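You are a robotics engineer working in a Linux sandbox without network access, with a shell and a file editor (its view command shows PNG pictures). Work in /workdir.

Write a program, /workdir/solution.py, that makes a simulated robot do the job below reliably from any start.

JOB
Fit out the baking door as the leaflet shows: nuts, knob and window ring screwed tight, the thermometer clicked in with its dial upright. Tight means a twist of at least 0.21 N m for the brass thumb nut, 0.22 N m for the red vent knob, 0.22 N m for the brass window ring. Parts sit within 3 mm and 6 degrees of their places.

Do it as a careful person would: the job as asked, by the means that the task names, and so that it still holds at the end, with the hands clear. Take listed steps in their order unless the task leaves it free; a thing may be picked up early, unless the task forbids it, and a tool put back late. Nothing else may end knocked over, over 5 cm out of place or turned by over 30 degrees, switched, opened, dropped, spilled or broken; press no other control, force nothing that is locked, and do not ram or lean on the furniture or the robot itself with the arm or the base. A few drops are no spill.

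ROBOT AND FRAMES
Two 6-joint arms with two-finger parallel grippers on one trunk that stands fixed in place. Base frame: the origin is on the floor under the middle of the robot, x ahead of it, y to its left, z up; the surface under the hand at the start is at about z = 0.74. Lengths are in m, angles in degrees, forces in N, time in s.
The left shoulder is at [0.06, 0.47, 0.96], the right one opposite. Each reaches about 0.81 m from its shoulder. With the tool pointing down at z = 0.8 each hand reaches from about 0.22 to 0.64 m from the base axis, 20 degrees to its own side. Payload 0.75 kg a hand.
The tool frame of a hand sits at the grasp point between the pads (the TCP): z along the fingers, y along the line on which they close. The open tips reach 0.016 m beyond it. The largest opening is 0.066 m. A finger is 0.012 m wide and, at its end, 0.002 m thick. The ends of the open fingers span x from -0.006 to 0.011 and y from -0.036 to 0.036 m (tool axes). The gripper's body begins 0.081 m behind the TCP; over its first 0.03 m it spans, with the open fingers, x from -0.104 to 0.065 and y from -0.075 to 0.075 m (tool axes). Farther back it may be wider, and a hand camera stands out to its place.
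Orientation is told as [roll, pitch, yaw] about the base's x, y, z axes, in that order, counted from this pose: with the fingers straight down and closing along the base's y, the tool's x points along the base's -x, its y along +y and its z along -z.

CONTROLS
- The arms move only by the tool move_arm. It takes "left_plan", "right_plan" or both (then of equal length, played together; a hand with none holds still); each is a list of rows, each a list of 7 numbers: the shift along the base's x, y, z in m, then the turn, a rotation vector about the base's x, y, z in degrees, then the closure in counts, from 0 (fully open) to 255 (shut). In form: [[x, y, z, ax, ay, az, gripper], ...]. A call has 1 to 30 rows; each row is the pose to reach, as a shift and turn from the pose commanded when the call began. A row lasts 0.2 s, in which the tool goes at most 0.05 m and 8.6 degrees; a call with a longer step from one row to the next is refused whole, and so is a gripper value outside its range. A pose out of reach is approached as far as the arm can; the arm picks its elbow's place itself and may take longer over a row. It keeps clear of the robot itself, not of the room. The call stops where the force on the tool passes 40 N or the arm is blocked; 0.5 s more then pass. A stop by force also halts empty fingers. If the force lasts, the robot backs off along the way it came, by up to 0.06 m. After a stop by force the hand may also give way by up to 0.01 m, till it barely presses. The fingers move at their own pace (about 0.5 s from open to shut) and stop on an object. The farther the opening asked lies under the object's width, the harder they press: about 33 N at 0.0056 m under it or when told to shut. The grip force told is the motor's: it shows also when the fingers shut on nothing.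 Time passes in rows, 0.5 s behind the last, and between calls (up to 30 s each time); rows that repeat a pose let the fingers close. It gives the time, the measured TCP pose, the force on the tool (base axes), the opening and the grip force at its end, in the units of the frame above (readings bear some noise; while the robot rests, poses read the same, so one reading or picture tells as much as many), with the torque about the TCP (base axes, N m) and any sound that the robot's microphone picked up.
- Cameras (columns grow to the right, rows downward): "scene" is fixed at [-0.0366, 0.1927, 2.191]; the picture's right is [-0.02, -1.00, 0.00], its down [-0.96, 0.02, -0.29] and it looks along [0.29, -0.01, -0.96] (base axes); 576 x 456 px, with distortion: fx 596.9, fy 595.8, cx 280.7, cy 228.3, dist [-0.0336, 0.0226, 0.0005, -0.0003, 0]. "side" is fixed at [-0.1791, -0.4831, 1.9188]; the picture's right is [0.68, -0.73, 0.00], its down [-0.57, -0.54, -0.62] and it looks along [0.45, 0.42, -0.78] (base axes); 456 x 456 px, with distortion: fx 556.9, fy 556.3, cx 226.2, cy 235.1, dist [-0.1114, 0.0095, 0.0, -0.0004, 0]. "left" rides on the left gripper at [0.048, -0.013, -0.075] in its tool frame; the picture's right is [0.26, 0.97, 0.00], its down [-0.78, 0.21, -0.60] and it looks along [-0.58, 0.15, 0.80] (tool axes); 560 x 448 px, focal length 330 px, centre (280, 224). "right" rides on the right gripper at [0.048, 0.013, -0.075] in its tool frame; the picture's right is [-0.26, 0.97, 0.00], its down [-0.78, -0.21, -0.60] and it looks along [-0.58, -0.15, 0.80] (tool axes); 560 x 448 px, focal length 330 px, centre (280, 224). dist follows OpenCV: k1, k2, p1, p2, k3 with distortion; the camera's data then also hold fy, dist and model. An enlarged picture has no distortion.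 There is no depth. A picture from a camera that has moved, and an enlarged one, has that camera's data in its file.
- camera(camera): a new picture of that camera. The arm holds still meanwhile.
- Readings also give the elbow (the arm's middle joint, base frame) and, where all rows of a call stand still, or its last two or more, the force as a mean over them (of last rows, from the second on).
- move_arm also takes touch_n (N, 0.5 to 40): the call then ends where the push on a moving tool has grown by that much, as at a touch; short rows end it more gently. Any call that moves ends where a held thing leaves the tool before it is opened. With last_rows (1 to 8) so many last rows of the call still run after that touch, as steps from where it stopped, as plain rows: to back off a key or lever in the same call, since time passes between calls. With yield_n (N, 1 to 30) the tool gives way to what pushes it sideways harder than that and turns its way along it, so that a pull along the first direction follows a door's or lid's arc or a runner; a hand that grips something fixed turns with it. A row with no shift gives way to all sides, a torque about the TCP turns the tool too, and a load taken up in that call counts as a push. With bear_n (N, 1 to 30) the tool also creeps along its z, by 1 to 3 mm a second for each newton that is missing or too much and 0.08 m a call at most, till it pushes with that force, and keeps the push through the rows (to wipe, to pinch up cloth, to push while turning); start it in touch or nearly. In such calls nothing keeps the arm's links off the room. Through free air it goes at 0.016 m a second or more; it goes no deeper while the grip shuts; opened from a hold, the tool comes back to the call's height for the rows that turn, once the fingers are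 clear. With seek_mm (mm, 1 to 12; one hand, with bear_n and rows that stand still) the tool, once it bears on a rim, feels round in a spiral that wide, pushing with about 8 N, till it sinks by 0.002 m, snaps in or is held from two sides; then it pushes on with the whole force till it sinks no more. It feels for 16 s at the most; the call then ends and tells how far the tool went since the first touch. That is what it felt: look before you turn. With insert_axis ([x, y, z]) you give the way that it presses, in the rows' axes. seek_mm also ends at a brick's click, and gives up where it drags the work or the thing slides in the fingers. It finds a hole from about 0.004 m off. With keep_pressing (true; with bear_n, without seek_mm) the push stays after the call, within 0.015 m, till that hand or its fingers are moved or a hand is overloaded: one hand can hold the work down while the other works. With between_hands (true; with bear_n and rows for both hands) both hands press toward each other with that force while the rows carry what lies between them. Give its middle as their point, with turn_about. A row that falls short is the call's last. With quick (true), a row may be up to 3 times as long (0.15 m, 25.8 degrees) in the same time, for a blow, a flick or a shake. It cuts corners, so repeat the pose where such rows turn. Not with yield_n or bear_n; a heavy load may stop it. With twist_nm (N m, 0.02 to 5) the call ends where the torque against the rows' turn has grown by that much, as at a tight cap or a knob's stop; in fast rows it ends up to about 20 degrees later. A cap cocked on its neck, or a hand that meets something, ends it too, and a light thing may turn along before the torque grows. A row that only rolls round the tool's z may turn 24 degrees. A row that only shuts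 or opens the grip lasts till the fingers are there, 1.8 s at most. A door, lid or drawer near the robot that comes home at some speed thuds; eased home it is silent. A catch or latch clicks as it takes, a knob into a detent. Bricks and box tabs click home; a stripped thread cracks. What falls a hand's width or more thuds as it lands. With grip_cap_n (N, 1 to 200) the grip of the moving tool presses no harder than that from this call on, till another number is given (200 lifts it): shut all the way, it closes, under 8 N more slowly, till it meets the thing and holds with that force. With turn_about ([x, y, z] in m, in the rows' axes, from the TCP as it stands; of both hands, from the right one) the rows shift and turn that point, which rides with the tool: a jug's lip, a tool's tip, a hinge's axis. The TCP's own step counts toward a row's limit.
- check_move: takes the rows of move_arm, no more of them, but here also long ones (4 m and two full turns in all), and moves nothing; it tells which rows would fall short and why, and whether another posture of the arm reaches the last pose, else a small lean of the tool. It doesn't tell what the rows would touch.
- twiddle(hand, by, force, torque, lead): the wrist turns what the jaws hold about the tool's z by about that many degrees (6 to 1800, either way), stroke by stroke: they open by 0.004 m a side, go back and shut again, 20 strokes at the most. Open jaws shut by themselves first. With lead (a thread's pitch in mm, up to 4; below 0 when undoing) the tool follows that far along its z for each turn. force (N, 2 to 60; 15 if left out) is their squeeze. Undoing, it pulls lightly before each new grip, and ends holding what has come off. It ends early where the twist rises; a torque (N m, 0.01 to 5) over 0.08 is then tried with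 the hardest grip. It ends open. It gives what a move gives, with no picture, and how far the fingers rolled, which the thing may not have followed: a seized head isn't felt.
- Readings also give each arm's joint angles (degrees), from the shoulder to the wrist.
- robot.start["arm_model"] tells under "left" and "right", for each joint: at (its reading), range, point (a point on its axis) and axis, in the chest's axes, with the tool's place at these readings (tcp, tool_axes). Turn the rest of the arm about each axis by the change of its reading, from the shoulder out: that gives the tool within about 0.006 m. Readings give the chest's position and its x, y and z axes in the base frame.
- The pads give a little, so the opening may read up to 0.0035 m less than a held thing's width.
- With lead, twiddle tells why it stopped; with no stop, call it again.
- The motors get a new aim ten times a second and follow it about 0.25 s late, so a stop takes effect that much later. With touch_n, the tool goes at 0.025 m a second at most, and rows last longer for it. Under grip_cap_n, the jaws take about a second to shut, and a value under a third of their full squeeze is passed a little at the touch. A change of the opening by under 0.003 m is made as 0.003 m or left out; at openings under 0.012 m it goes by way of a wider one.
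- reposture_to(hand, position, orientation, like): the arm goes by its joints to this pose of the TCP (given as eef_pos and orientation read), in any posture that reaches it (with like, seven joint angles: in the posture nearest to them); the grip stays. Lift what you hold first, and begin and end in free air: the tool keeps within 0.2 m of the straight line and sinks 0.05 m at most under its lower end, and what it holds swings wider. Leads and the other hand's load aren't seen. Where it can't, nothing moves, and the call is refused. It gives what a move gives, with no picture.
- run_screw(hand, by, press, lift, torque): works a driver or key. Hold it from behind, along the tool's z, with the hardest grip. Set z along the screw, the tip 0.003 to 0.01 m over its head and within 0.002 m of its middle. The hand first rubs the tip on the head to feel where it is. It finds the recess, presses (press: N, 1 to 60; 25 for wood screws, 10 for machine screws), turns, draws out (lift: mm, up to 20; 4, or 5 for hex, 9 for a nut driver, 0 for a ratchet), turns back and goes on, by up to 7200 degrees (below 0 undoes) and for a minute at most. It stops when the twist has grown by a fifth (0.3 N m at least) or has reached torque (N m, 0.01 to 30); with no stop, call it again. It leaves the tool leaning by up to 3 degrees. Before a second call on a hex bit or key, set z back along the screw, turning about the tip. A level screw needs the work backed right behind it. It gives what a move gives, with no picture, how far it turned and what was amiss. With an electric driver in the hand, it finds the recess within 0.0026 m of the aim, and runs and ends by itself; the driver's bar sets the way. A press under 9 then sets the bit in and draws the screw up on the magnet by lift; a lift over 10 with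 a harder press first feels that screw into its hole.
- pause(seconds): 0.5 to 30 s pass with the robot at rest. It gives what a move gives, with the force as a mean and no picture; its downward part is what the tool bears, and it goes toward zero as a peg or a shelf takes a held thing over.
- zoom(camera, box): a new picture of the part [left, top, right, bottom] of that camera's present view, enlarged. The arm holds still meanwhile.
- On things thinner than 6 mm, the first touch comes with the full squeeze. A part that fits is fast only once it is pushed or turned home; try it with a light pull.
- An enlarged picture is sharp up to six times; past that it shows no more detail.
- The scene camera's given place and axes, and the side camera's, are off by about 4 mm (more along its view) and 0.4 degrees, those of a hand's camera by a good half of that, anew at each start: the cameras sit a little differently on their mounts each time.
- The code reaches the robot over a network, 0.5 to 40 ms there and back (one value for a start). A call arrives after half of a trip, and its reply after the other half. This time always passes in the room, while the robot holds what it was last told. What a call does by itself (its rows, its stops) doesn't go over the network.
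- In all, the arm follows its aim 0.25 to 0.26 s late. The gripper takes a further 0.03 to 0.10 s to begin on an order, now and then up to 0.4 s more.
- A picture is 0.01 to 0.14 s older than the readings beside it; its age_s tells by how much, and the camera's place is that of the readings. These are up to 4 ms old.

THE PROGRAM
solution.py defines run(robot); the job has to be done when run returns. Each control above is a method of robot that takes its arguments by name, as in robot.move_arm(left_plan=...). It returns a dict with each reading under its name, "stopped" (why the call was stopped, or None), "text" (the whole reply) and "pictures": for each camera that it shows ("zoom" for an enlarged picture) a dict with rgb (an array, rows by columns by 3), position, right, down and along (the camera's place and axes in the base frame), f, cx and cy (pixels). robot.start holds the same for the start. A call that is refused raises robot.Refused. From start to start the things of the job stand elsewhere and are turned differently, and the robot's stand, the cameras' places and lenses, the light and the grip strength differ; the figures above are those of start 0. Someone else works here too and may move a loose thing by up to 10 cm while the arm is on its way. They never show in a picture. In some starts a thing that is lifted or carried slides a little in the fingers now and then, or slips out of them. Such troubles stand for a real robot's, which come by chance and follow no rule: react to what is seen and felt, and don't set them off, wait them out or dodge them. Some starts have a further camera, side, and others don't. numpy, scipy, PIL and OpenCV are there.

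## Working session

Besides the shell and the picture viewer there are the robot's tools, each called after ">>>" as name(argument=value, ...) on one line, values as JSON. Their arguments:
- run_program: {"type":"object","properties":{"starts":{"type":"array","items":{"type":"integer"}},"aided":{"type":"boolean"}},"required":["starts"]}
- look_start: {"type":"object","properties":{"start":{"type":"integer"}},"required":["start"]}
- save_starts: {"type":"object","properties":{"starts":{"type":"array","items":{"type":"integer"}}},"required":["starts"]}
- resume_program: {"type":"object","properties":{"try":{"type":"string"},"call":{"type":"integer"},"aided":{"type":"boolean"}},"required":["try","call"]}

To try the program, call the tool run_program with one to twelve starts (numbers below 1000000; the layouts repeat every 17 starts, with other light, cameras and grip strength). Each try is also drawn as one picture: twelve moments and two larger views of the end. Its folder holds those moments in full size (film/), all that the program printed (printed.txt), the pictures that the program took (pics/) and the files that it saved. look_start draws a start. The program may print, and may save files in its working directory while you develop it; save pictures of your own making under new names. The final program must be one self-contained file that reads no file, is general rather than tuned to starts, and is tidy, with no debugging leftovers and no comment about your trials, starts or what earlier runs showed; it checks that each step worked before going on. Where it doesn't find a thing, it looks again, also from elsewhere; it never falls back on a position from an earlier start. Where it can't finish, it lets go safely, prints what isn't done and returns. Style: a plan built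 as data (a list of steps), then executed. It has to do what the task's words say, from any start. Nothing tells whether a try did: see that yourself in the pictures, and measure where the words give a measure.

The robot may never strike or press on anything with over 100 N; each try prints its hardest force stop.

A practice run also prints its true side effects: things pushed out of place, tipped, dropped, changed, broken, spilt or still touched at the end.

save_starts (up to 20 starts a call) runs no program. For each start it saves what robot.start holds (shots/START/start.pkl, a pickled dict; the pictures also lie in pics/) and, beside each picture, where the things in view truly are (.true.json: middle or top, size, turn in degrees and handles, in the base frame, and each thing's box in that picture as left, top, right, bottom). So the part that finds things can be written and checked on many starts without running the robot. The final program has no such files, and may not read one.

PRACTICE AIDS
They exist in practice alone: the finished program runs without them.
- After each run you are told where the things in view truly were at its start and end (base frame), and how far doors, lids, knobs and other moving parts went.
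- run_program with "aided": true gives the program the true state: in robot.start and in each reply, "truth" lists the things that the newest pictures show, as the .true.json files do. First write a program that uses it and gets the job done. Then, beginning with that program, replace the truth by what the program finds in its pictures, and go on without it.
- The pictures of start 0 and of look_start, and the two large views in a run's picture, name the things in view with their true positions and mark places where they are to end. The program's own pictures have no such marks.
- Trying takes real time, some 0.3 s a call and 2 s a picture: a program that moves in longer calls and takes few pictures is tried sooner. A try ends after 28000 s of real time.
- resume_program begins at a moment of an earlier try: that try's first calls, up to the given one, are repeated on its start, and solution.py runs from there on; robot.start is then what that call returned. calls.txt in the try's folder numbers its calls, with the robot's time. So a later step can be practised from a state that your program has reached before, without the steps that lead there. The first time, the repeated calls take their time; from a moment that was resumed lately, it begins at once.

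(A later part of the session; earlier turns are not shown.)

```bash
cd /workdir && cat src/00_head* src/10_chain* src/40_arm*
```

```text
"""Fit out the baking door as its leaflet shows.

Places are kept in the base frame as it is pinned to the door: the fixed camera finds the door and
the loose parts, each arm is then calibrated against the door through its hand camera, and every
grasp and every fit is aimed and checked by matching the parts' outlines to that camera's pictures.
Lengths are in metres, angles in degrees.
"""
from copy import copy
from dataclasses import dataclass

import cv2
import numpy as np
from scipy.optimize import least_squares, linear_sum_assignment
from scipy.spatial.transform import Rotation

MM = 0.001
UP = np.array([0.0, 0.0, 1.0])


class Trouble(Exception):
    """A step did not come out as it should; it may be tried again."""


# ---------------------------------------------------------------------------------- geometry

def rot_x(angle):
    c, s = np.cos(np.radians(angle)), np.sin(np.radians(angle))
    return np.array([[1, 0, 0], [0, c, -s], [0, s, c]])


def rot_y(angle):
    c, s = np.cos(np.radians(angle)), np.sin(np.radians(angle))
    return np.array([[c, 0, s], [0, 1, 0], [-s, 0, c]])


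def rot_z(angle):
    c, s = np.cos(np.radians(angle)), np.sin(np.radians(angle))
    return np.array([[c, -s, 0], [s, c, 0], [0, 0, 1]])


def rot_vec(vector):
    return cv2.Rodrigues(np.radians(np.asarray(vector, float)))[0]


def turn_of(matrix):
    return Rotation.from_matrix(matrix).as_rotvec(degrees=True)


def norm(vector):
    return float(np.linalg.norm(vector))


def unit(vector):
    return np.asarray(vector, float) / norm(vector)


def wrap(angle, period=360):
    return (angle + period / 2) % period - period / 2


def heading(vector):
    return float(np.degrees(np.arctan2(vector[1], vector[0])))


def angle_between(a, b):
    return float(np.degrees(np.arccos(np.clip(unit(a) @ unit(b), -1, 1))))


class Pose:
    """A place p and axes R (as columns)."""

    def __init__(self, p=(0, 0, 0), R=None):
        self.p = np.array(p, float)
        self.R = np.eye(3) if R is None else np.array(R, float)

    def __matmul__(self, other):
        return Pose(self.p + self.R @ other.p, self.R @ other.R)

    def inverse(self):
        return Pose(-self.R.T @ self.p, self.R.T)

    def apply(self, points):
        return np.asarray(points, float) @ self.R.T + self.p

    def local(self, points):
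        return (np.asarray(points, float) - self.p) @ self.R

    def shifted(self, shift):
        return Pose(self.p + shift, self.R)

    def raised(self, height):
        return Pose(self.p + height * UP, self.R)

    def nudged(self, x):
        """Shifted by x[:3] (mm) and turned about its own place by x[3:6], in the outer axes."""
        return Pose(self.p + MM * np.asarray(x[:3]), rot_vec(x[3:6]) @ self.R)

    def turned_about(self, point, turn):
        return Pose(point + turn @ (self.p - point), turn @ self.R)

    def offset_from(self, other):
        """The x for which other.nudged(x) is this pose."""
        return np.r_[(self.p - other.p) / MM, turn_of(self.R @ other.R.T)]

    @property
    def yaw(self):
        return heading(self.R[:, 0])

    @property
    def tilt(self):
        return angle_between(self.R[:, 2], UP)


FINGERS_DOWN = np.diag([-1.0, 1.0, -1.0])


def tool_axes(yaw, lean=0):
    """The hand faces yaw; with lean its fingers point forward as well as down."""
    return rot_z(yaw) @ rot_y(-lean) @ FINGERS_DOWN



# ---------------------------------------------------------------------------------- the arms' geometry

JOINT_LOW = np.array([-150, -70, 28, -150, 16, -168])
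JOINT_HIGH = np.array([150, 66, 162, 150, 118, 168])


class Chain:
    """An arm's kinematics, as read or, with errors, as it truly stands.

    The errors are: six joint offsets, the base's shift and tilt, two link lengths (mm) and the
    sag of shoulder, elbow and wrist.
    """
    SIGMA = np.array([2, 2, 2, 4, 4, 4, 8, 8, 8, 0.5, 0.5, 1.5, 1.5, 0.5, 0.5, 0.5])
    HAND = 0.1997

    def __init__(self, shoulder, errors=np.zeros(len(SIGMA))):
        self.shoulder, self.offsets, self.sags = shoulder, errors[:6], errors[13:16]
        self.base = Pose(shoulder).nudged(np.r_[errors[6:11], 0])
        self.upper = np.array([0.06, 0, 0.3 + errors[11] * MM])
        self.fore = 0.3 + errors[12] * MM

    def slack(self, q):
        """True minus read joint angles."""
        upper, fore, pitch, roll = np.radians([q[1] + 11.3, q[1] + q[2], q[4], q[3]])
        hand = np.sin(pitch) * np.cos(fore) + np.cos(pitch) * np.cos(roll) * np.sin(fore)
        shoulder, elbow, wrist = self.sags * [1.2 * np.sin(upper) + 0.7 * np.sin(fore) - 1.4, np.sin(fore) - 0.8, hand]
        return self.offsets + [0, shoulder, elbow, 0, wrist, 0]

    def links(self, q):
        """The elbow, the wrist and the tool's pose at these joint readings."""
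        q = q + self.slack(q)
        R = self.base.R @ rot_z(q[0]) @ rot_y(q[1])
        elbow = self.base.p + R @ self.upper
        R = R @ rot_y(q[2])
        wrist = elbow + self.fore * R[:, 2]
        R = R @ rot_z(q[3]) @ rot_y(q[4]) @ rot_z(q[5])
        return elbow, wrist, Pose(wrist + self.HAND * R[:, 2], R)

    def tool(self, q):
        return self.links(q)[2]

    def joints(self, tool):
        """The joint readings at which the tool has this pose, or None beyond the arm's length."""
        wrist = self.base.local(tool.p - self.HAND * tool.R[:, 2])
        upper, crank = norm(self.upper), np.arctan2(self.upper[0], self.upper[2])
        cosine = (wrist @ wrist - upper ** 2 - self.fore ** 2) / (2 * upper * self.fore)
        if abs(cosine) > 1:
            return None
        bend = np.arccos(cosine)
        pitch = (np.arctan2(norm(wrist[:2]), wrist[2])
                 - np.arctan2(self.fore * np.sin(bend), upper + self.fore * cosine))
        q = np.array([heading(wrist), np.degrees(pitch - crank), np.degrees(bend + crank), 0, 0, 0])
        M = (self.base.R @ rot_z(q[0]) @ rot_y(q[1] + q[2])).T @ tool.R
        q[3:] = np.degrees([np.arctan2(M[1, 2], M[0, 2]), np.arccos(np.clip(M[2, 2], -1, 1)),
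                            np.arctan2(M[2, 1], -M[2, 0])])
        return wrap(q - self.slack(q - self.offsets))

    def leeway(self, tool):
        """By how many degrees the nearest joint stays off its limit; below 0 if out of reach."""
        q = self.joints(tool)
        return -99.0 if q is None else float(min((q - JOINT_LOW).min(), (JOINT_HIGH - q).min()))


# ---------------------------------------------------------------------------------- one arm

FULL_OPENING = 0.066
TCP = np.zeros(3)


class Arm:
    """Moves one arm to true poses.

    A joint sticks until its aim leads it by more than its friction band, so each move adds that
    lead. Rows without a turn are followed most exactly, so fine moves are plain shifts.
    """
    STIFFNESS = np.array([1.5, 1.45, 2.6, 0.26, 0.87, 0.18])
    MOUNT_SIGMA = np.array([2.5, 2.5, 2.5, 0.25, 0.25, 0.25])

    def __init__(self, robot, side):
        self.robot, self.side = robot, side
        self.outward = 1 if side == "left" else -1
        self.shoulder = np.array([0.06, 0.47 * self.outward, 0.96])
        self.nominal, self.chain = Chain(self.shoulder), Chain(self.shoulder)
        self.note(robot.start)
        self.aim = self.read_pose
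        self.opening = FULL_OPENING
        self.told_mount = self.read_pose.inverse() @ View(robot.start["pictures"][side]).told
        self.mount = self.told_mount
        self.errors = np.zeros(len(Chain.SIGMA) + 6)
        self.sightings = []
        self.heard = ""

    def note(self, reply):
        """Keep this arm's readings of a reply."""
        axes = Rotation.from_euler("xyz", reply[f"{self.side}_orientation"], degrees=True).as_matrix()
        self.read_pose = Pose(reply[f"{self.side}_eef_pos"], axes @ FINGERS_DOWN)
        self.q = self.nominal.joints(self.read_pose)
        self.width = float(reply[f"{self.side}_grip_width"])
        self.twist = -float(self.read_pose.R[:, 2] @ reply[f"{self.side}_torque"])

    @property
    def tool(self):
        return self.chain.tool(self.q)

    @property
    def lead(self):
        return self.solved(self.nominal, self.aim) - self.q

    def solved(self, chain, tool):
        q = chain.joints(tool)
        if q is None:
            raise Trouble(f"the {self.side} arm cannot reach that far")
        return q

    @staticmethod
    def band(q):
        upper, fore = np.sin(np.radians([q[1] + 11.3, q[1] + q[2]]))
        return np.array([0.12, max(0.45 + 0.9 * upper + 0.3 * fore, 0.5), 0.25 + 0.35 * fore, 0.26, 0.28, 0.22])

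    def miss(self, goal, tip=TCP):
        return goal.apply(tip) - self.tool.apply(tip)

    # -- motion

    def follow(self, aims, **options):
        """Send these aims as rows, in as many calls as that needs."""
        aims, closure = list(aims), 255 * (1 - self.opening / FULL_OPENING)
        while aims:
            rows = []
            while aims and len(rows) < 30 and not (rows and norm(rows[-1][3:6]) > 155):
                end = aims.pop(0)
                rows.append(np.r_[end.p - self.aim.p, turn_of(end.R @ self.aim.R.T), closure].round(6).tolist())
            reply = self.robot.move_arm(**{f"{self.side}_plan": rows}, **options)
            self.note(reply)
            self.heard += reply["text"]
            self.aim = self.read_pose if reply["stopped"] else end
            if reply["stopped"]:
                raise Trouble(f"the {self.side} arm {reply['stopped']}")

    def send(self, aims, **options):
        """Lead the aim through these joint angles."""
        poses, last = [], self.q + self.lead
        for q in aims:
            step = self.nominal.tool(q).offset_from(self.nominal.tool(last))
            rolls = np.abs(q - last)[:5].max() < 1e-4
            parts = int(1 + max(norm(step[:3]) / 46, np.abs(q - last).max() / 23 if rolls else norm(step[3:]) / 8.2))
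            poses += [self.nominal.tool(last + (q - last) * (k + 1) / parts) for k in range(parts)]
            last = q
        self.follow(poses, **options)

    def shift(self, *shifts):
        self.follow([self.aim.shifted(shift) for shift in shifts])

    def slide(self, way):
        """Shift in short rows."""
        self.shift(*np.linspace(0, 1, int(2 + norm(way) / (4 * MM)))[1:, None] * way)

    def drive(self, path, touching=False, push=0):
        """Take the joints through a path; push is a further lead. A free move shows how far the aim is off."""
        last, lead = self.q, np.clip(self.lead, -self.band(self.q), self.band(self.q))
        aims, run = [], np.zeros(6)
        for q in path:
            step = np.where(np.abs(q - last) > 0.02, q - last, 0)
            ahead = np.where(step != 0, np.sign(step) * self.band(q), lead)
            if not aims and np.abs(ahead - lead).max() > 0.5:
                aims.append(last + lead + 0.8 * (ahead - lead) + push)
            last, lead, run = last + step, ahead, np.where(run * step < 0, 0, run) + step
            aims.append(last + lead + push)
        self.send(aims)
        if not touching:
            if norm(self.miss(self.chain.tool(last))) > 0.025:
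                self.relax()
                raise Trouble(f"the {self.side} arm is held up")
            self.aim = self.nominal.tool(aims[-1] - 0.7 * np.clip(last - self.q, -1.5, 1.5) * (np.abs(run) > 1))

    def relax(self):
        """Stop pushing: friction alone holds the arm where it is."""
        self.send([self.q])

    def pushing(self, tip, newtons):
        """The joints' leads with which this point of the tool frame presses straight down."""
        sinking = np.array([self.tool.apply(tip) - self.chain.tool(self.q + 0.01 * e).apply(tip) for e in np.eye(6)])
        levers = np.degrees(sinking[:, 2] / 0.01)
        return newtons * levers / self.STIFFNESS + np.clip(levers / 0.1, -1, 1) * self.band(self.q)

    def glide(self, goal, step=0.03):
        """Move in a straight line, slowing toward the end."""
        start, way = self.tool, goal.offset_from(self.tool)
        count = int(1 + 1.4 * max(norm(way[:3]) * MM / step, norm(way[3:]) / 8))
        shares = np.sin(np.pi / 2 * np.arange(1, count + 1) / count)
        self.drive([self.solved(self.chain, start.nudged(share * way)) for share in shares])

    def swing(self, *stations):
        """Move joint by joint through these joint angles."""
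        path, last = [], self.q
        for q in stations:
            way = self.chain.tool(q).offset_from(self.chain.tool(last))
            count = int(1 + max(norm(way[:3]) / 40, norm(way[3:]) / 7.5, np.abs(q - last).max() / 9))
            path += [last + (q - last) * (k + 1) / count for k in range(count)]
            last = q
        self.drive(path + [last])

    def settle(self, goal, tip, within):
        """Come down onto the goal, again and again from the same side, until the tip stands over its place."""
        self.glide(goal, 0.015)
        sinking = self.solved(self.nominal, self.read_pose.raised(-0.01)) - self.q
        sense = np.array([1, 1, np.sign(sinking[2]), 0, 0, 0])
        back = self.nominal.links(self.q - sense * (2.1 * self.band(self.q) + 0.15))[1] - self.nominal.links(self.q)[1]
        back = back * min(1, 0.04 / norm(back)) + 5 * MM * UP
        for _ in range(6):
            miss = self.miss(goal, tip)
            if norm(miss) > 0.012:
                self.glide(goal, 0.015)
                continue
            self.shift(*(miss + share * back for share in (0.8, 1, 0.5, 0.15, 0)))
            miss = self.miss(goal, tip)
            if norm(miss[:2]) < within and abs(miss[2]) < 2 * MM:
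                return

    def press(self, tip, newtons, wiggle=0):
        """Press straight down for a moment, rolling to and fro by wiggle."""
        lead, push = self.lead, self.pushing(tip, newtons)
        rising = [self.q + lead + share * (push - lead) for share in (0.4, 0.7, 1)]
        self.send(rising + [rising[-1] + turn * wiggle * np.eye(6)[5] for turn in (1, -1, 0)])

    def open(self, opening):
        self.opening = opening
        self.follow([self.aim])

    def shut(self, force=200):
        self.opening = 0
        self.follow([self.aim] * 2, grip_cap_n=force)

    # -- the hand camera

    def look(self, points=None):
        """A picture from the hand camera, enlarged around these points if any are given."""
        if points is None:
            picture = self.robot.camera(camera=self.side)["pictures"][self.side]
        else:
            local = (self.tool @ self.mount).local(points)
            pixels = np.array([280, 224]) + 330 * local[:, :2] / np.maximum(local[:, 2:], 0.01)
            half = np.array([1.25, 1]) * np.clip((np.ptp(pixels, axis=0) / [2.5, 2]).max(), 50, 224)
            middle = np.clip((pixels.min(0) + pixels.max(0)) / 2, half, [560, 448] - half)
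            box = np.r_[middle - half, middle + half].tolist()
            picture = self.robot.zoom(camera=self.side, box=box)["pictures"]["zoom"]
        view = View(picture)
        self.read_pose = view.told @ self.told_mount.inverse()
        self.q = self.nominal.joints(self.read_pose)
        view.pose = self.tool @ self.mount
        for hull in Hand.jaws(self.width):
            view.cover(self.tool.apply(hull), view.f / 110)
        return view

    def sight_fingers(self):
        """Find where the camera truly sits on the hand from the fingers' edges."""
        view = self.look()
        view.free[:] = 1
        match = Match(view, Hand.outline(self.width), lambda x: self.told_mount.nudged(x).inverse(),
                      self.MOUNT_SIGMA, (16, 10, 5, 3, 2), faint=5)
        if match.share < 0.6:
            return False
        self.sightings.append((None, self.told_mount.nudged(match.x), match.covariance(0.1, 0.02)))
        self.calibrate()
        return True

    def calibrate(self):
        """Fit the arm's and the camera's errors to all the camera poses that were measured."""
        def misses(errors):
            chain, mount = Chain(self.shoulder, errors[:-6]), self.told_mount.nudged(errors[-6:])
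            return np.concatenate([weight @ (mount if q is None else chain.tool(q) @ mount).offset_from(seen)
                                   for (q, seen, _), weight in zip(self.sightings, weights)] + [errors / sigma])

        sigma = np.r_[Chain.SIGMA, self.MOUNT_SIGMA]
        weights = [np.linalg.inv(np.linalg.cholesky(spread)) for _, _, spread in self.sightings]
        self.errors = least_squares(misses, self.errors, loss="soft_l1", f_scale=2.5, x_scale=sigma, max_nfev=12).x
        self.chain, self.mount = Chain(self.shoulder, self.errors[:-6]), self.told_mount.nudged(self.errors[-6:])

    def sight_door(self, door, hiding=(), rough=False):
        """Measure the camera's pose against the door and let the arm's model agree with it here.

        Gives whether the door was found; None if too little of it is in sight.
        """
        view = self.look()
        for hull in hiding:
            view.cover(hull, 3)
        if rough:
            view.pose = turned_onto_spots(view, door.apply(DOOR.RIVETS))
        sigma, reaches = ([12, 12, 12, 3, 3, 3], (14, 9, 6, 3, 2)) if rough else ([2, 2, 2, 0.5, 0.5, 0.5], (8, 5, 3, 2))
        match = Match(view, DOOR.outline, lambda x: view.pose.nudged(x).inverse() @ door, sigma, reaches)
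        if match.share < 0.6 or match.count < (90 if rough else 35):
            return False if match.share < 0.4 and len(match.rows) > 60 else None
        self.sightings.append((self.q, view.pose.nudged(match.x), match.covariance(0.25, 0.05)))
        self.calibrate()
        eye = self.tool @ self.mount
        match = Match(view, DOOR.outline, lambda x: eye.nudged(x).inverse() @ door, [0.3] * 3 + [0.05] * 3, (3, 2))
        self.chain.base = eye.nudged(match.x) @ eye.inverse() @ self.chain.base
        return True
```

```bash
cd /workdir && cat src/60_room* src/70_hands* src/80_job* | cut -c1-200 | head -c 29500
```

```text
# ---------------------------------------------------------------------------------- room to move

CARRY_HEIGHT = TABLE + 0.125


def skin(hull, spacing):
    """Points all over the faces of an eight-cornered hull."""
    counts = [int(2 + max(norm(hull[a] - hull[b]), norm(hull[c] - hull[d])) / spacing)
              for a, b, c, d in ((0, 1, 4, 5), (0, 3, 4, 7), (0, 4, 2, 6))]
    cells = np.stack(np.meshgrid(*[np.linspace(0, 1, n) for n in counts]), -1).reshape(-1, 3)
    u, v, w = cells[((cells == 0) | (cells == 1)).any(1)].T[..., None]
    near, far = ((1 - v) * ((1 - u) * a + u * b) + v * ((1 - u) * d + u * c) for a, b, c, d in (hull[:4], hull[4:]))
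    return (1 - w) * near + w * far


class Room:
    """The heights of everything on the bench, as they are and widened by growing margins."""
    CELL, CORNER, CELLS = 2 * MM, np.array([-0.2, -0.9]), (600, 900)
    MARGINS = (3, 7, 14)
    FINGER = skin(Hand.FINGER, 6 * MM)
    CARRIAGE = skin(Hand.CARRIAGE, 12 * MM)
    BODY = np.vstack([skin(hull, 14 * MM) for hull in Hand.BODY])

    def __init__(self, hulls):
        heights = np.full(self.CELLS, TABLE, np.float32)
        for hull in sorted(hulls, key=lambda hull: hull[:, 2].max()):
            cv2.fillConvexPoly(heights, cv2.convexHull(self.cells(hull)[:, ::-1].astype(np.int32)), hull[:, 2].max())
        self.heights = [cv2.dilate(heights, cv2.getStructuringElement(cv2.MORPH_ELLIPSE, (k, k)))
                        for k in 2 * (np.array(self.MARGINS + (22,)) // 2) + 1]

    def cells(self, points):
        return np.round((points[:, :2] - self.CORNER) / self.CELL).astype(int)

    def intrusion(self, points, level):
        at = np.clip(self.cells(points), 0, np.array(self.CELLS) - 1)
        return float((self.heights[level][at[:, 0], at[:, 1]] - points[:, 2]).max())

    def crowding(self, tool, opening):
        """0 if the hand has ample room here, more as it nears something, infinite if it touches."""
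        fingers = tool.apply(np.vstack(Hand.both(self.FINGER, opening)))
        body = tool.apply(np.vstack(Hand.both(self.CARRIAGE, opening) + [self.BODY]))
        for level, cost in enumerate((np.inf, 25, 6)):
            if self.intrusion(fingers, level) > 0 or self.intrusion(body, level + 1) > -(4 + 5 * level) * MM:
                return cost
        return 0

    def lets_pass(self, arm, stations, load):
        """Whether the hand and the points of its load stay well clear on a swing through the stations."""
        points = np.vstack(Hand.both(self.FINGER, arm.width) + [self.BODY, load])
        for a, b in zip([arm.q] + stations, stations):
            for share in np.linspace(0, 1, int(3 + np.abs(b - a).max() / 3))[1:-1]:
                if self.intrusion(arm.chain.tool(a + share * (b - a)).apply(points), 2) > -8 * MM:
                    return False
        return True


@dataclass
class Grasp:
    """A way to hold a kind of part: the hand faces yaw in the part's frame and leans from its axis.

    With a roll of 90 degrees it pinches the thermometer's dial by its faces instead of its rim.
    """
    kind: Kind
    yaw: float
    lean: float
    roll: float = 0

    def tool(self, pose):
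        axes = tool_axes(self.yaw, self.lean) @ rot_z(self.roll)
        pads = [0 if self.lean == 0 else 2.5, 0, 30 if self.roll else 8 if self.kind is THERMOMETER else 13]
        return pose @ Pose(MM * (self.kind.pinch * UP - axes @ pads), axes)

    @property
    def width(self):
        return (15 if self.roll else self.kind.width) * MM

    @property
    def opening(self):
        return min(self.width + 14 * MM, FULL_OPENING)


NO_LOAD = np.zeros((0, 3))
HAND_CORNERS = np.vstack(Hand.jaws(FULL_OPENING) + Hand.BODY)


def aloft(tool, load=NO_LOAD):
    """The tool's pose straight above this one at which hand and load clear everything on the door."""
    lowest = tool.apply(np.vstack([HAND_CORNERS, load]))[:, 2].min()
    return tool.raised(max(CARRY_HEIGHT - lowest, 0.02))


def strain(arm, room, grasp, pose, lifted=True):
    """How awkward it is for the arm to hold a part at this pose so; infinite if it cannot."""
    tool = grasp.tool(pose)
    if tool.R[2, 2] > -0.48 or abs(tool.R[2, 1]) > 0.15:
        return np.inf
    q, leeway = arm.chain.joints(tool), arm.chain.leeway(tool)
    if leeway < 0 or q[2] < 39:
        return np.inf
    if lifted:
        leeway = min(leeway, 4 + arm.chain.leeway(aloft(tool, tool.local(pose.apply(np.vstack(grasp.kind.shape.hulls))))))
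    if leeway < 2:
        return np.inf
    lean = angle_between(tool.R[:, 2], -UP)
    posture = 0.02 * np.abs(q[[3, 5]]).sum() + 0.5 * max(52 - q[2], 0) + max(8 - leeway, 0)
    return room.crowding(tool, grasp.opening) + 0.2 * lean + 0.004 * lean ** 2 + posture


class Router:
    """Chooses the arm and the grasp with which to carry a part, by way of a resting place if need be."""
    RESTS = MM * np.array([(x, side * y, 0) for side in (1, -1)
                           for x, y in ((-110, 120), (-65, 120), (25, 130), (-110, 250), (20, 250))] + [(35, 0, 0)])

    def __init__(self, arms, room, kind):
        self.arms, self.room, self.kind, self.known = arms, room, kind, {}
        self.styles = [(lean, 0) for lean in range(-152, 153, 8)] + [(90, 90), (90, -90)] * (kind is THERMOMETER)

    def holds(self, arm, pose, style):
        """The strain and yaw of each grasp that is possible at this pose."""
        if (arm, pose, style) not in self.known:
            yaws = (0, 180) if self.kind is BAR else (90, 270) if 20 < pose.tilt < 160 else range(0, 360, 15)
            strains = [(strain(arm, self.room, Grasp(self.kind, yaw, *style), pose), yaw) for yaw in yaws]
            self.known[arm, pose, style] = [item for item in strains if item[0] < np.inf]
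        return self.known[arm, pose, style]

    def leg(self, source, target):
        """The least strain, with its arm, its grasp and the target turned to suit."""
        best = (np.inf,)
        for arm in self.arms:
            for style in self.styles:
                if all(abs(pose.tilt - abs(style[0])) < 62 for pose in (source, target)):
                    pairs = [(a + b, start, end) for a, start in self.holds(arm, source, style)
                             for b, end in self.holds(arm, target, style) if (end - start) % (self.kind.period or 1) == 0]
                    if pairs and min(pairs)[0] < best[0]:
                        cost, start, end = min(pairs)
                        best = (cost, arm, Grasp(self.kind, start, *style), target @ Pose(R=rot_z(end - start)))
        return best

    def rests(self, source, door):
        """Free places on the door and beside it, with the part upright or lying."""
        lying = self.kind is THERMOMETER or source.tilt > 120
        yaws = range(0, 360, 45) if lying else (0, 45, 90, 135) if self.kind is BAR else [0]
        for place in door.apply(self.RESTS):
            place[2] = DOOR.level(door, place)
            for yaw in yaws:
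                rest = self.kind.resting(place, door.yaw + yaw, 90 * lying)
                corners = rest.apply(np.vstack(self.kind.shape.hulls))
                points = np.vstack([place + share * (corners - place) for share in np.linspace(0, 1, 7)])
                points[:, 2] = place[2]
                if self.room.intrusion(points, 2) < MM and all(DOOR.level(door, point) == place[2] for point in corners):
                    yield rest

    def route(self, source, seat, door):
        """The whole way's strain, and the first leg's arm, grasp and target, and whether that is the seat."""
        cost, *leg = self.leg(source, seat)
        best = (cost, *leg, True)
        if cost > 45:
            for rest in self.rests(source, door):
                onward = self.leg(rest, seat)[0] + 30
                if onward < best[0]:
                    cost, *leg = self.leg(source, rest)
                    best = min(best, (cost + onward, *leg, False), key=lambda way: way[0])
        return best


def turning_grasp(arms, room, kind, seat):
    """The arm and the grasp that turn a seated part best, and by how much they can turn it clockwise."""
    best = (np.inf,)
    for arm in arms:
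        for lean in (0, 12, 20, 28, 36, 44, -12, -20, -28):
            yaws = range(0, 360, 5)
            strains = [strain(arm, room, Grasp(kind, yaw, lean), seat, lifted=False) for yaw in yaws]
            joints = [arm.chain.joints(Grasp(kind, yaw, lean).tool(seat)) for yaw in yaws]
            for first in range(72):
                run = []
                while len(run) < (26 if lean else 66) and strains[first - len(run)] < np.inf and (
                        not run or np.abs(joints[first - len(run)] - joints[first - len(run) + 1]).max() < 15):
                    run.append(strains[first - len(run)])
                stroke, grasp = 5 * len(run) - 5, Grasp(kind, yaws[first], lean)
                if stroke >= 20 and np.mean(run) + 1500 / stroke < best[0] and strain(arm, room, grasp, seat) < np.inf:
                    best = (np.mean(run) + 1500 / stroke, arm, grasp, stroke)
    if best[0] == np.inf:
        raise Trouble(f"no hand can turn the {kind.name}")
    return best[1:]


# ---------------------------------------------------------------------------------- handling

LEVEL = ([1, 0, 0], [0, 1, 0])
HOVER = 0.05


def rise(arm, load=NO_LOAD):
    """Lift the hand till it clears everything; where that is too far, draw it toward the shoulder too."""
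    goal = aloft(arm.tool, load)
    if goal.p[2] - arm.tool.p[2] > 0.021:
        inward = unit((arm.shoulder - goal.p) * [1, 1, 0])
        goals = (goal.shifted(reach * inward) for reach in np.arange(0, 0.12, 0.01))
        arm.glide(next((goal for goal in goals if arm.chain.leeway(goal) > -5), goal))


def drawn_back(arm, q):
    """Joint angles with the hand turned as it is, but higher up and at a middling reach."""
    _, wrist, tool = arm.chain.links(q)
    drawn = arm.shoulder + rot_z(q[0]) @ [0.38, 0, max(wrist[2] - arm.shoulder[2] + 0.06, 0.2)]
    back = arm.chain.joints(tool.shifted(drawn - wrist))
    return q if back is None else back


def travel(arm, room, tool, load=NO_LOAD):
    """Rise clear of everything and swing to above this pose."""
    rise(arm, load)
    goal = arm.solved(arm.chain, aloft(tool, load))
    first, second = (drawn_back(arm, q) for q in (arm.q, goal))
    ways = ([goal], [first, goal], [second, goal], [first, second, goal])
    arm.swing(*next((way for way in ways if room.lets_pass(arm, way, load)), ways[-1]))


def hover(arm, room, tool, height, load=NO_LOAD):
    """Go to at most this height above a pose."""
    travel(arm, room, tool, load)
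    if arm.tool.p[2] > tool.p[2] + height + 0.01:
        arm.glide(tool.raised(height))


def park(arm, room):
    """Take the arm out to the side, where it hides nothing and is out of the other's way."""
    side = 78 * arm.outward
    tool = Pose(arm.shoulder + rot_z(side) @ [0.36, 0, 0.05], tool_axes(side))
    if norm(arm.miss(tool)) > 0.05:
        travel(arm, room, tool)


def calibrate(arm, room, door):
    """Look at the door with the hand turned in different ways until the arm's errors are known."""
    seen, fingers = 0, False
    for x, y, yaw, lean, roll, distance in ((-60, 60, 0, 15, 0, 0.33), (0, 0, 0, 12, 0, 0.29), (-20, 30, 65, 0, 15, 0.27),
                                            (-20, 30, -70, 5, -15, 0.27), (-70, 90, 150, -5, 0, 0.28),
                                            (-40, 40, -140, -5, 0, 0.28), (40, 0, -15, 25, 0, 0.27),
                                            (-60, 80, 30, 10, -10, 0.3), (-60, 80, -30, 10, 10, 0.3)):
        target = door.apply([x * MM, y * MM * arm.outward, DOOR.TOP])
        axes = tool_axes(heading(target - arm.shoulder) + yaw, lean) @ rot_x(roll)
        eye = target - distance * axes @ arm.mount.R @ unit([0, -0.27, 1])
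        tool = Pose(eye - axes @ arm.mount.p, axes)
        beyond = max(norm(tool.p - Chain.HAND * axes[:, 2] - arm.shoulder) - 0.56, 0)
        tool = tool.shifted(beyond * unit((arm.shoulder - tool.p) * [1, 1, 0]))
        if arm.chain.leeway(tool) < 0 or room.crowding(tool.raised(-0.03), FULL_OPENING):
            continue
        travel(arm, room, tool.raised(-0.02))
        fingers = fingers or arm.sight_fingers()
        seen += bool(arm.sight_door(door, rough=True))
        if seen >= 6 and fingers:
            break
    if seen < 4 or not fingers:
        raise Trouble(f"the {arm.side} camera could not make out the door")


def convincing(match):
    return match.share > 0.45 and match.count > 25


def sight_loose(arm, part, reach=16 * MM):
    """Fit a part that rests near where it is thought to be."""
    kind, tipped = part.kind, 20 < part.pose.tilt < 160
    view = arm.look(np.vstack([np.vstack(part.hulls) + shift for shift in grid(reach, reach, LEVEL)]))
    turns = np.arange(-12, 13, 3) if kind.period or tipped else [0]
    guesses = [part.pose.turned_about(part.centre, rot_z(turn)) for turn in turns]
    tilting = 2 if tipped or kind is THERMOMETER else 0.3
    pose, match = locate(view, kind.shape, guesses, grid(reach, MM, LEVEL), MM, [5, 5, 1.5, tilting, tilting, 4])
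    if not convincing(match):
        raise Trouble(f"the {kind.name} is not where it was")
    part.pose = pose


def sight_held(arm, kind, hold):
    """Fit the held part, which may have slid in the fingers; gives its pose in the tool frame."""
    corners = hold.apply(np.vstack(kind.shape.hulls))
    view = arm.look(arm.tool.apply(np.vstack([corners + shift for shift in grid(7 * MM, 7 * MM, np.eye(3))])))
    tool, sigma = arm.tool, [3, 0.7, 3, 1, 4, 2]
    pose, match = refine(view, kind.shape, tool @ hold, sigma, 1.5 * MM, tool.R)
    if match.share < 0.8:
        waist = hold.apply(kind.pinch * MM * UP)
        guesses = [tool @ hold.turned_about(waist, rot_y(turn)) for turn in range(-24, 25, 4)]
        slid = locate(view, kind.shape, guesses, grid(12 * MM, 0.8 * MM, tool.R.T[[0, 2]]), 0.8 * MM, sigma, tool.R, 5)
        if slid[1].share > match.share + 0.08:
            pose, match = slid
    if not convincing(match):
        raise Trouble(f"the {kind.name} is not in the hand as it should be")
    return tool.inverse() @ pose


def straddle(arm, grasp, part):
    """Bring the open fingers down on both sides of the part."""
    tool = grasp.tool(part.pose)
    arm.opening = grasp.opening
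    arm.settle(tool.raised(np.vstack(part.hulls)[:, 2].max() - part.waist[2] + 10 * MM), TCP, MM)
    for _ in range(3):
        miss = arm.miss(tool)
        if miss[2] < -0.7 * MM:
            arm.slide(miss * [0.5, 0.5, 1])
    if norm(arm.miss(tool)) > 4 * MM:
        raise Trouble(f"the fingers did not get round the {part.kind.name}")


def pinch(arm, grasp, force=200):
    arm.shut(force)
    if abs(arm.width - grasp.width + 1.2 * MM) > 3 * MM:
        raise Trouble(f"the fingers did not close on the {grasp.kind.name}")


def lower(arm, home, tip, entry, rest):
    """Feed a held part down its guide, pressing where it sticks above rest; gives how high above home it stops."""
    forces, lag = [3, 6, 9], 0
    while True:
        miss = arm.miss(home, tip)
        step = np.clip(-miss[2] - rest, 4 * MM, 15 * MM) if -miss[2] < entry - 4 * MM else 4 * MM
        arm.slide(np.r_[miss[:2] / 2, -step])
        height = -arm.miss(home, tip)[2]
        lag = max(lag + step + miss[2] + height, 0)
        if height < -3 * MM:
            return height
        if lag > 5 * MM:
            if height < rest - MM or not forces or height > entry - 2 * MM and len(forces) < 3:
                return height
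            arm.press(tip, forces.pop(0), wiggle=2)
            arm.send([arm.q + arm.pushing(tip, 0)])
            lag = 2 * MM


def let_go(arm, grasp):
    arm.relax()
    arm.open(grasp.opening)
    arm.glide(arm.tool.raised(min(HOVER, aloft(arm.tool).p[2] - arm.tool.p[2])), 0.015)
    arm.opening = FULL_OPENING


class Strokes:
    """A hand that turns a seated part about its upright axis; its angle runs clockwise from 0 to span."""

    def __init__(self, arm, grasp, span, part):
        self.arm, self.grasp, self.span, self.part, self.angle = arm, grasp, span, part, 0
        self.tip = grasp.tool(part.pose).local(part.waist)

    def tool(self, angle):
        return self.grasp.tool(self.part.pose @ Pose(R=rot_z(-angle)))

    def turn_to(self, angle, push=None):
        """Turn the hand; with a push (N) it holds the part. Gives the twist that it then bears."""
        arm = self.arm
        lead = 0 if push is None else arm.pushing(self.tip, push)
        if self.grasp.lean == 0:
            start = arm.q + (arm.lead if push is None else np.r_[lead[:5], arm.lead[5]])
            arm.send([start, start + (angle - self.angle) * np.eye(6)[5]])
        else:
            angles = np.linspace(self.angle, angle, int(2 + abs(angle - self.angle) / 6))[1:]
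            arm.drive([arm.solved(arm.chain, self.tool(angle)) for angle in angles], touching=push is not None,
                      push=0 if push is None else lead - arm.pushing(self.tip, 0))
        self.angle = angle
        return arm.twist / np.cos(np.radians(self.grasp.lean))

    def release(self):
        self.arm.relax()
        self.arm.open(self.grasp.opening)

    def grip_at(self, angle, force):
        if angle != self.angle:
            self.turn_to(angle)
        off = self.tool(angle).offset_from(self.arm.tool)
        if norm(self.arm.miss(self.tool(angle), self.tip)) > MM or norm(off[3:]) > 1.5:
            self.arm.settle(self.tool(angle), self.tip, 0.7 * MM)
        pinch(self.arm, self.grasp, force)


def needle_heading(view, pose):
    """Where the red needle points on the dial of a thermometer at this pose, or None if it isn't seen."""
    cells = grid(21 * MM, 0.25 * MM, LEVEL)
    pixels = view.project(pose.apply(THERMOMETER.shape.height * UP) + cells)
    red, green, blue = view.colours(pixels[:, None])[:, 0].T + 2
    redness = np.log(2 * red / (green + blue))
    redness = np.maximum(redness - np.median(redness) - 0.15, 0) * view.shows(pixels)
    if np.count_nonzero(redness) < 80:
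        return None
    middle = np.average(cells, axis=0, weights=redness)
    along = np.linalg.eigh(np.cov(cells[:, :2].T, aweights=redness))[1][:, 1]
    return heading(along * np.sign(along @ middle[:2]))


# ---------------------------------------------------------------------------------- the job

STAND = rectangle(-200, 185, -800, 800, 830)
NEEDLE_UPRIGHT = 121.5


@dataclass(eq=False)
class Fitting:
    """Where a part belongs on the door.

    The heights are in mm above its seat: at entry it meets its guide, and it rests no higher than
    rest until it is screwed or clicked home. Seated, it is hidden up to sunk.
    """
    name: str
    kind: Kind
    seat: Pose
    entry: float
    rest: float = 2.5
    sunk: float = 0


@dataclass
class Load:
    """A part in a hand: its pose in the tool frame, and the pose from which it was taken."""
    arm: Arm
    grasp: Grasp
    part: Part
    hold: Pose
    origin: Pose

    @property
    def points(self):
        return self.hold.apply(np.vstack(self.part.kind.shape.hulls))


class Job:
    """What is known of the bench, and the actions that the plan is made of."""

    def __init__(self, robot):
        self.robot = robot
        self.arms = [Arm(robot, side) for side in ("left", "right")]
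        self.door, self.load = None, None
        self.leaflet, self.holders, self.loose = [], [], []
        self.heights = {}

    def seated(self, fitting):
        return Part(fitting.kind, (self.door @ fitting.seat).raised(self.heights[fitting]))

    def fitted_hulls(self, but=None):
        return [hull for fitting in self.heights if fitting is not but for hull in self.seated(fitting).hulls]

    def room(self, but=None):
        """The room as it is, without this loose part or fitting."""
        hulls = [STAND] + self.leaflet + [holder.pose.p + HOLDER_PLATE for holder in self.holders]
        hulls += [hull for part in self.holders + self.loose if part is not but for hull in part.hulls]
        return Room(hulls + self.fitted_hulls(but) + [self.door.apply(hull) for hull in DOOR.hulls if self.door])

    def clear_for(self, arm=None):
        for other in self.arms:
            if other is not arm:
                park(other, self.room())

    # -- seeing

    def survey(self):
        """Find the door and the loose parts with the fixed camera."""
        self.clear_for()
        survey = Survey(overview(self.robot))
        door = survey.find_door()
        if self.door is None or np.abs(door.apply(DOOR.rim) - self.door.apply(DOOR.rim)).max() > 1.5 * MM:
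            self.door = door
        survey.ignore([door.apply(DOOR.rim)], ["any", "iron"])
        survey.ignore([door.apply(hull) for hull in DOOR.hulls[1:]] + self.fitted_hulls())
        self.leaflet = self.leaflet or survey.find_leaflet()
        survey.ignore(self.leaflet)
        self.holders = self.holders or survey.find_parts(HOLDERS, door)
        fitted = [fitting.kind for fitting in self.heights]
        self.loose = survey.find_parts([kind for kind in KINDS for _ in range(kind.count - fitted.count(kind))], door)
        for part in self.loose:
            if part.kind is THERMOMETER and part.pose.tilt < 20:
                self.holders.append(Part(HOLDERS[0], part.pose))
                part.pose = part.pose.raised(6 * MM)

    def calibrate(self, side):
        arm = next(arm for arm in self.arms if arm.side == side)
        self.clear_for(arm)
        calibrate(arm, self.room(), self.door)

    def sight_door(self, arm):
        hiding = self.fitted_hulls() + [hull for part in self.loose for hull in part.hulls]
        if arm.sight_door(self.door, hiding) is False:
            raise Trouble("the door is not where it was")

    def sight_seated(self, arm, fitting):
        """Measure how high a part sits on its guide; gives the picture and the part's pose, or None."""
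        part, shape = self.seated(fitting), fitting.kind.shape.sunk(fitting.sunk * MM)
        corners = np.vstack(part.hulls)
        corners = corners[corners[:, 2] > part.pose.p[2] + shape.hidden]
        view = arm.look(np.vstack([corners + shift for shift in grid(8 * MM, 8 * MM, np.eye(3))]))
        shifts = np.vstack([grid(0.7 * MM, 0.7 * MM, LEVEL) + rise * MM * UP for rise in np.arange(-7, 7.1, 0.5)])
        turns = np.arange(-42, 43, 6) if fitting.kind is DISC else [0]
        guesses = [part.pose @ Pose(R=rot_z(turn)) for turn in turns]
        pose, match = locate(view, shape, guesses, shifts, 0.8 * MM, [0.3, 0.3, 3, 0.5, 0.5, 3])
        if not convincing(match):
            return None
        self.heights[fitting] += (pose.p - part.pose.p)[2]
        return view, pose

    # -- carrying

    def take(self, arm, grasp, part):
        room = self.room(part)
        self.clear_for(arm)
        hover(arm, room, grasp.tool(part.pose), HOVER)
        sight_loose(arm, part)
        if arm.chain.leeway(grasp.tool(part.pose)) < 0 or room.crowding(grasp.tool(part.pose), grasp.opening) == np.inf:
            return False
        straddle(arm, grasp, part)
        pinch(arm, grasp)
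        hold = arm.tool.inverse() @ part.pose
        self.load = Load(arm, grasp, part, hold.shifted(hold.apply(part.kind.pinch * MM * UP) * [0, -1, 0]), part.pose)
        return True

    def put(self, target, entry=0, rest=2.5 * MM, on_door=False):
        """Set the load down at the target, by way of a guide that begins at entry; gives how high it stopped."""
        load, arm, kind = self.load, self.load.arm, self.load.part.kind
        room = self.room(load.part)
        hover(arm, room, (target @ load.hold.inverse()).raised(entry), 0.02, load.points)
        for _ in range(4):
            load.hold = sight_held(arm, kind, load.hold)
            load.part.pose = arm.tool @ load.hold
            if on_door:
                self.sight_door(arm)
            home, tip = target @ load.hold.inverse(), load.hold.p
            arm.settle(home.raised(entry + 4 * MM), tip, 0.3 * MM if entry else 2 * MM)
            height = lower(arm, home, tip, entry, rest)
            if height < rest or not entry:
                load.part.pose, self.load = target, None
                let_go(arm, load.grasp)
                return height
            arm.relax()
            arm.glide(home.raised(entry + 0.015), 0.01)
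        raise Trouble(f"the {kind.name} does not go in")

    def fetch(self, fitting):
        """Carry a part to its seat, by way of a resting place where one grasp won't do."""
        kind, seat = fitting.kind, self.door @ fitting.seat
        for _ in range(6):
            routes = [(Router(self.arms, self.room(part), kind).route(part.pose, seat, self.door), part)
                      for part in self.loose if part.kind is kind]
            if not routes:
                raise Trouble(f"no {kind.name} is to be seen")
            (cost, *leg), part = min(routes, key=lambda route: route[0][0])
            if cost == np.inf:
                raise Trouble(f"no hand can bring the {kind.name} to its place")
            arm, grasp, target, last = leg
            if not self.take(arm, grasp, part):
                continue
            if last:
                self.heights[fitting] = self.put(target, fitting.entry * MM, fitting.rest * MM, on_door=True)
                self.loose.remove(part)
                return arm
            self.put(target)
        raise Trouble(f"the {kind.name} cannot be got hold of")

    def reach_for(self, fitting):
        """Get a hand ready above a seated part to turn it."""
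        room = self.room(fitting)
        arm, grasp, span = turning_grasp(self.arms, room, fitting.kind, self.seated(fitting).pose)
        self.clear_for(arm)
        hover(arm, self.room(), grasp.tool(self.seated(fitting).pose), 0.035)
        self.sight_door(arm)
        return Strokes(arm, grasp, span, self.seated(fitting))

    # -- the plan's actions

    def fit(self, fitting):
        """Put a part in its place and see that it sits there."""
        if fitting not in self.heights:
            arm = self.fetch(fitting)
            self.sight_seated(arm, fitting)

    def screw(self, fitting, tight=0.36, force=12):
        strokes = self.reach_for(fitting)
        arm = strokes.arm
        self.sight_seated(arm, fitting)
        strokes.part = self.seated(fitting)
        straddle(arm, strokes.grasp, strokes.part)
        turned, looked, twist = 0, 0, 0
        while turned < 3600:
            strokes.grip_at(0, force)
            while strokes.angle < strokes.span - 1 and twist < tight:
                step = min(15 if twist > 0.17 else 110 if self.heights[fitting] > 3 * MM else 45, strokes.span - strokes.angle)
                twist = strokes.turn_to(strokes.angle + step, 2 if turned < 360 else 0)
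                turned += step
            if twist >= tight:
                break
            strokes.release()
            if turned > looked + 280:
                self.sight_seated(arm, fitting)
                strokes.part, looked = self.seated(fitting), turned
        let_go(arm, strokes.grasp)
        self.sight_seated(arm, fitting)
        if twist < tight or self.heights[fitting] > 2.5 * MM:
            raise Trouble(f"the {fitting.name} is not tight")

    def dial_error(self, arm, fitting):
        """By how much the dial has to be turned clockwise to stand upright."""
        seen = self.sight_seated(arm, fitting)
        needle = needle_heading(*seen) if seen else None
        if needle is None:
            raise Trouble("the dial cannot be read")
        return wrap(needle - NEEDLE_UPRIGHT - self.door.yaw)

    def click(self, fitting):
        strokes = self.reach_for(fitting)
        arm = strokes.arm
        error = self.dial_error(arm, fitting)
        strokes.part = self.seated(fitting)
        straddle(arm, strokes.grasp, strokes.part)
        for _ in range(12):
            if abs(error) < 1.5:
                break
            turn = np.clip(error, -strokes.span, strokes.span)
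            strokes.grip_at((strokes.span - turn) / 2, 12)
            strokes.turn_to(strokes.angle + turn, 0)
            strokes.release()
            error = self.dial_error(arm, fitting)
        strokes.part = self.seated(fitting)
        strokes.grip_at(strokes.span / 2, 200)
        arm.heard = ""
        for force in (5, 10, 15, 20, 26, 32):
            arm.press(strokes.tip, force)
            if "click" in arm.heard:
                break
        let_go(arm, strokes.grasp)
        self.dial_error(arm, fitting)
        if "click" not in arm.heard:
            raise Trouble("the thermometer did not click in")

    def recover(self):
        """Set down what is held, get the hands clear and look at the bench anew."""
        if self.load and self.load.arm.width > self.load.grasp.width - 6 * MM:
            upright = self.load.part.kind is THERMOMETER and self.load.origin.tilt < 20
            self.put(self.load.origin, 44 * MM * upright)
        self.load = None
        for arm in self.arms:
            arm.relax()
            arm.open(min(arm.width + 14 * MM, FULL_OPENING))
            rise(arm)
            arm.opening = FULL_OPENING
        self.survey()
```

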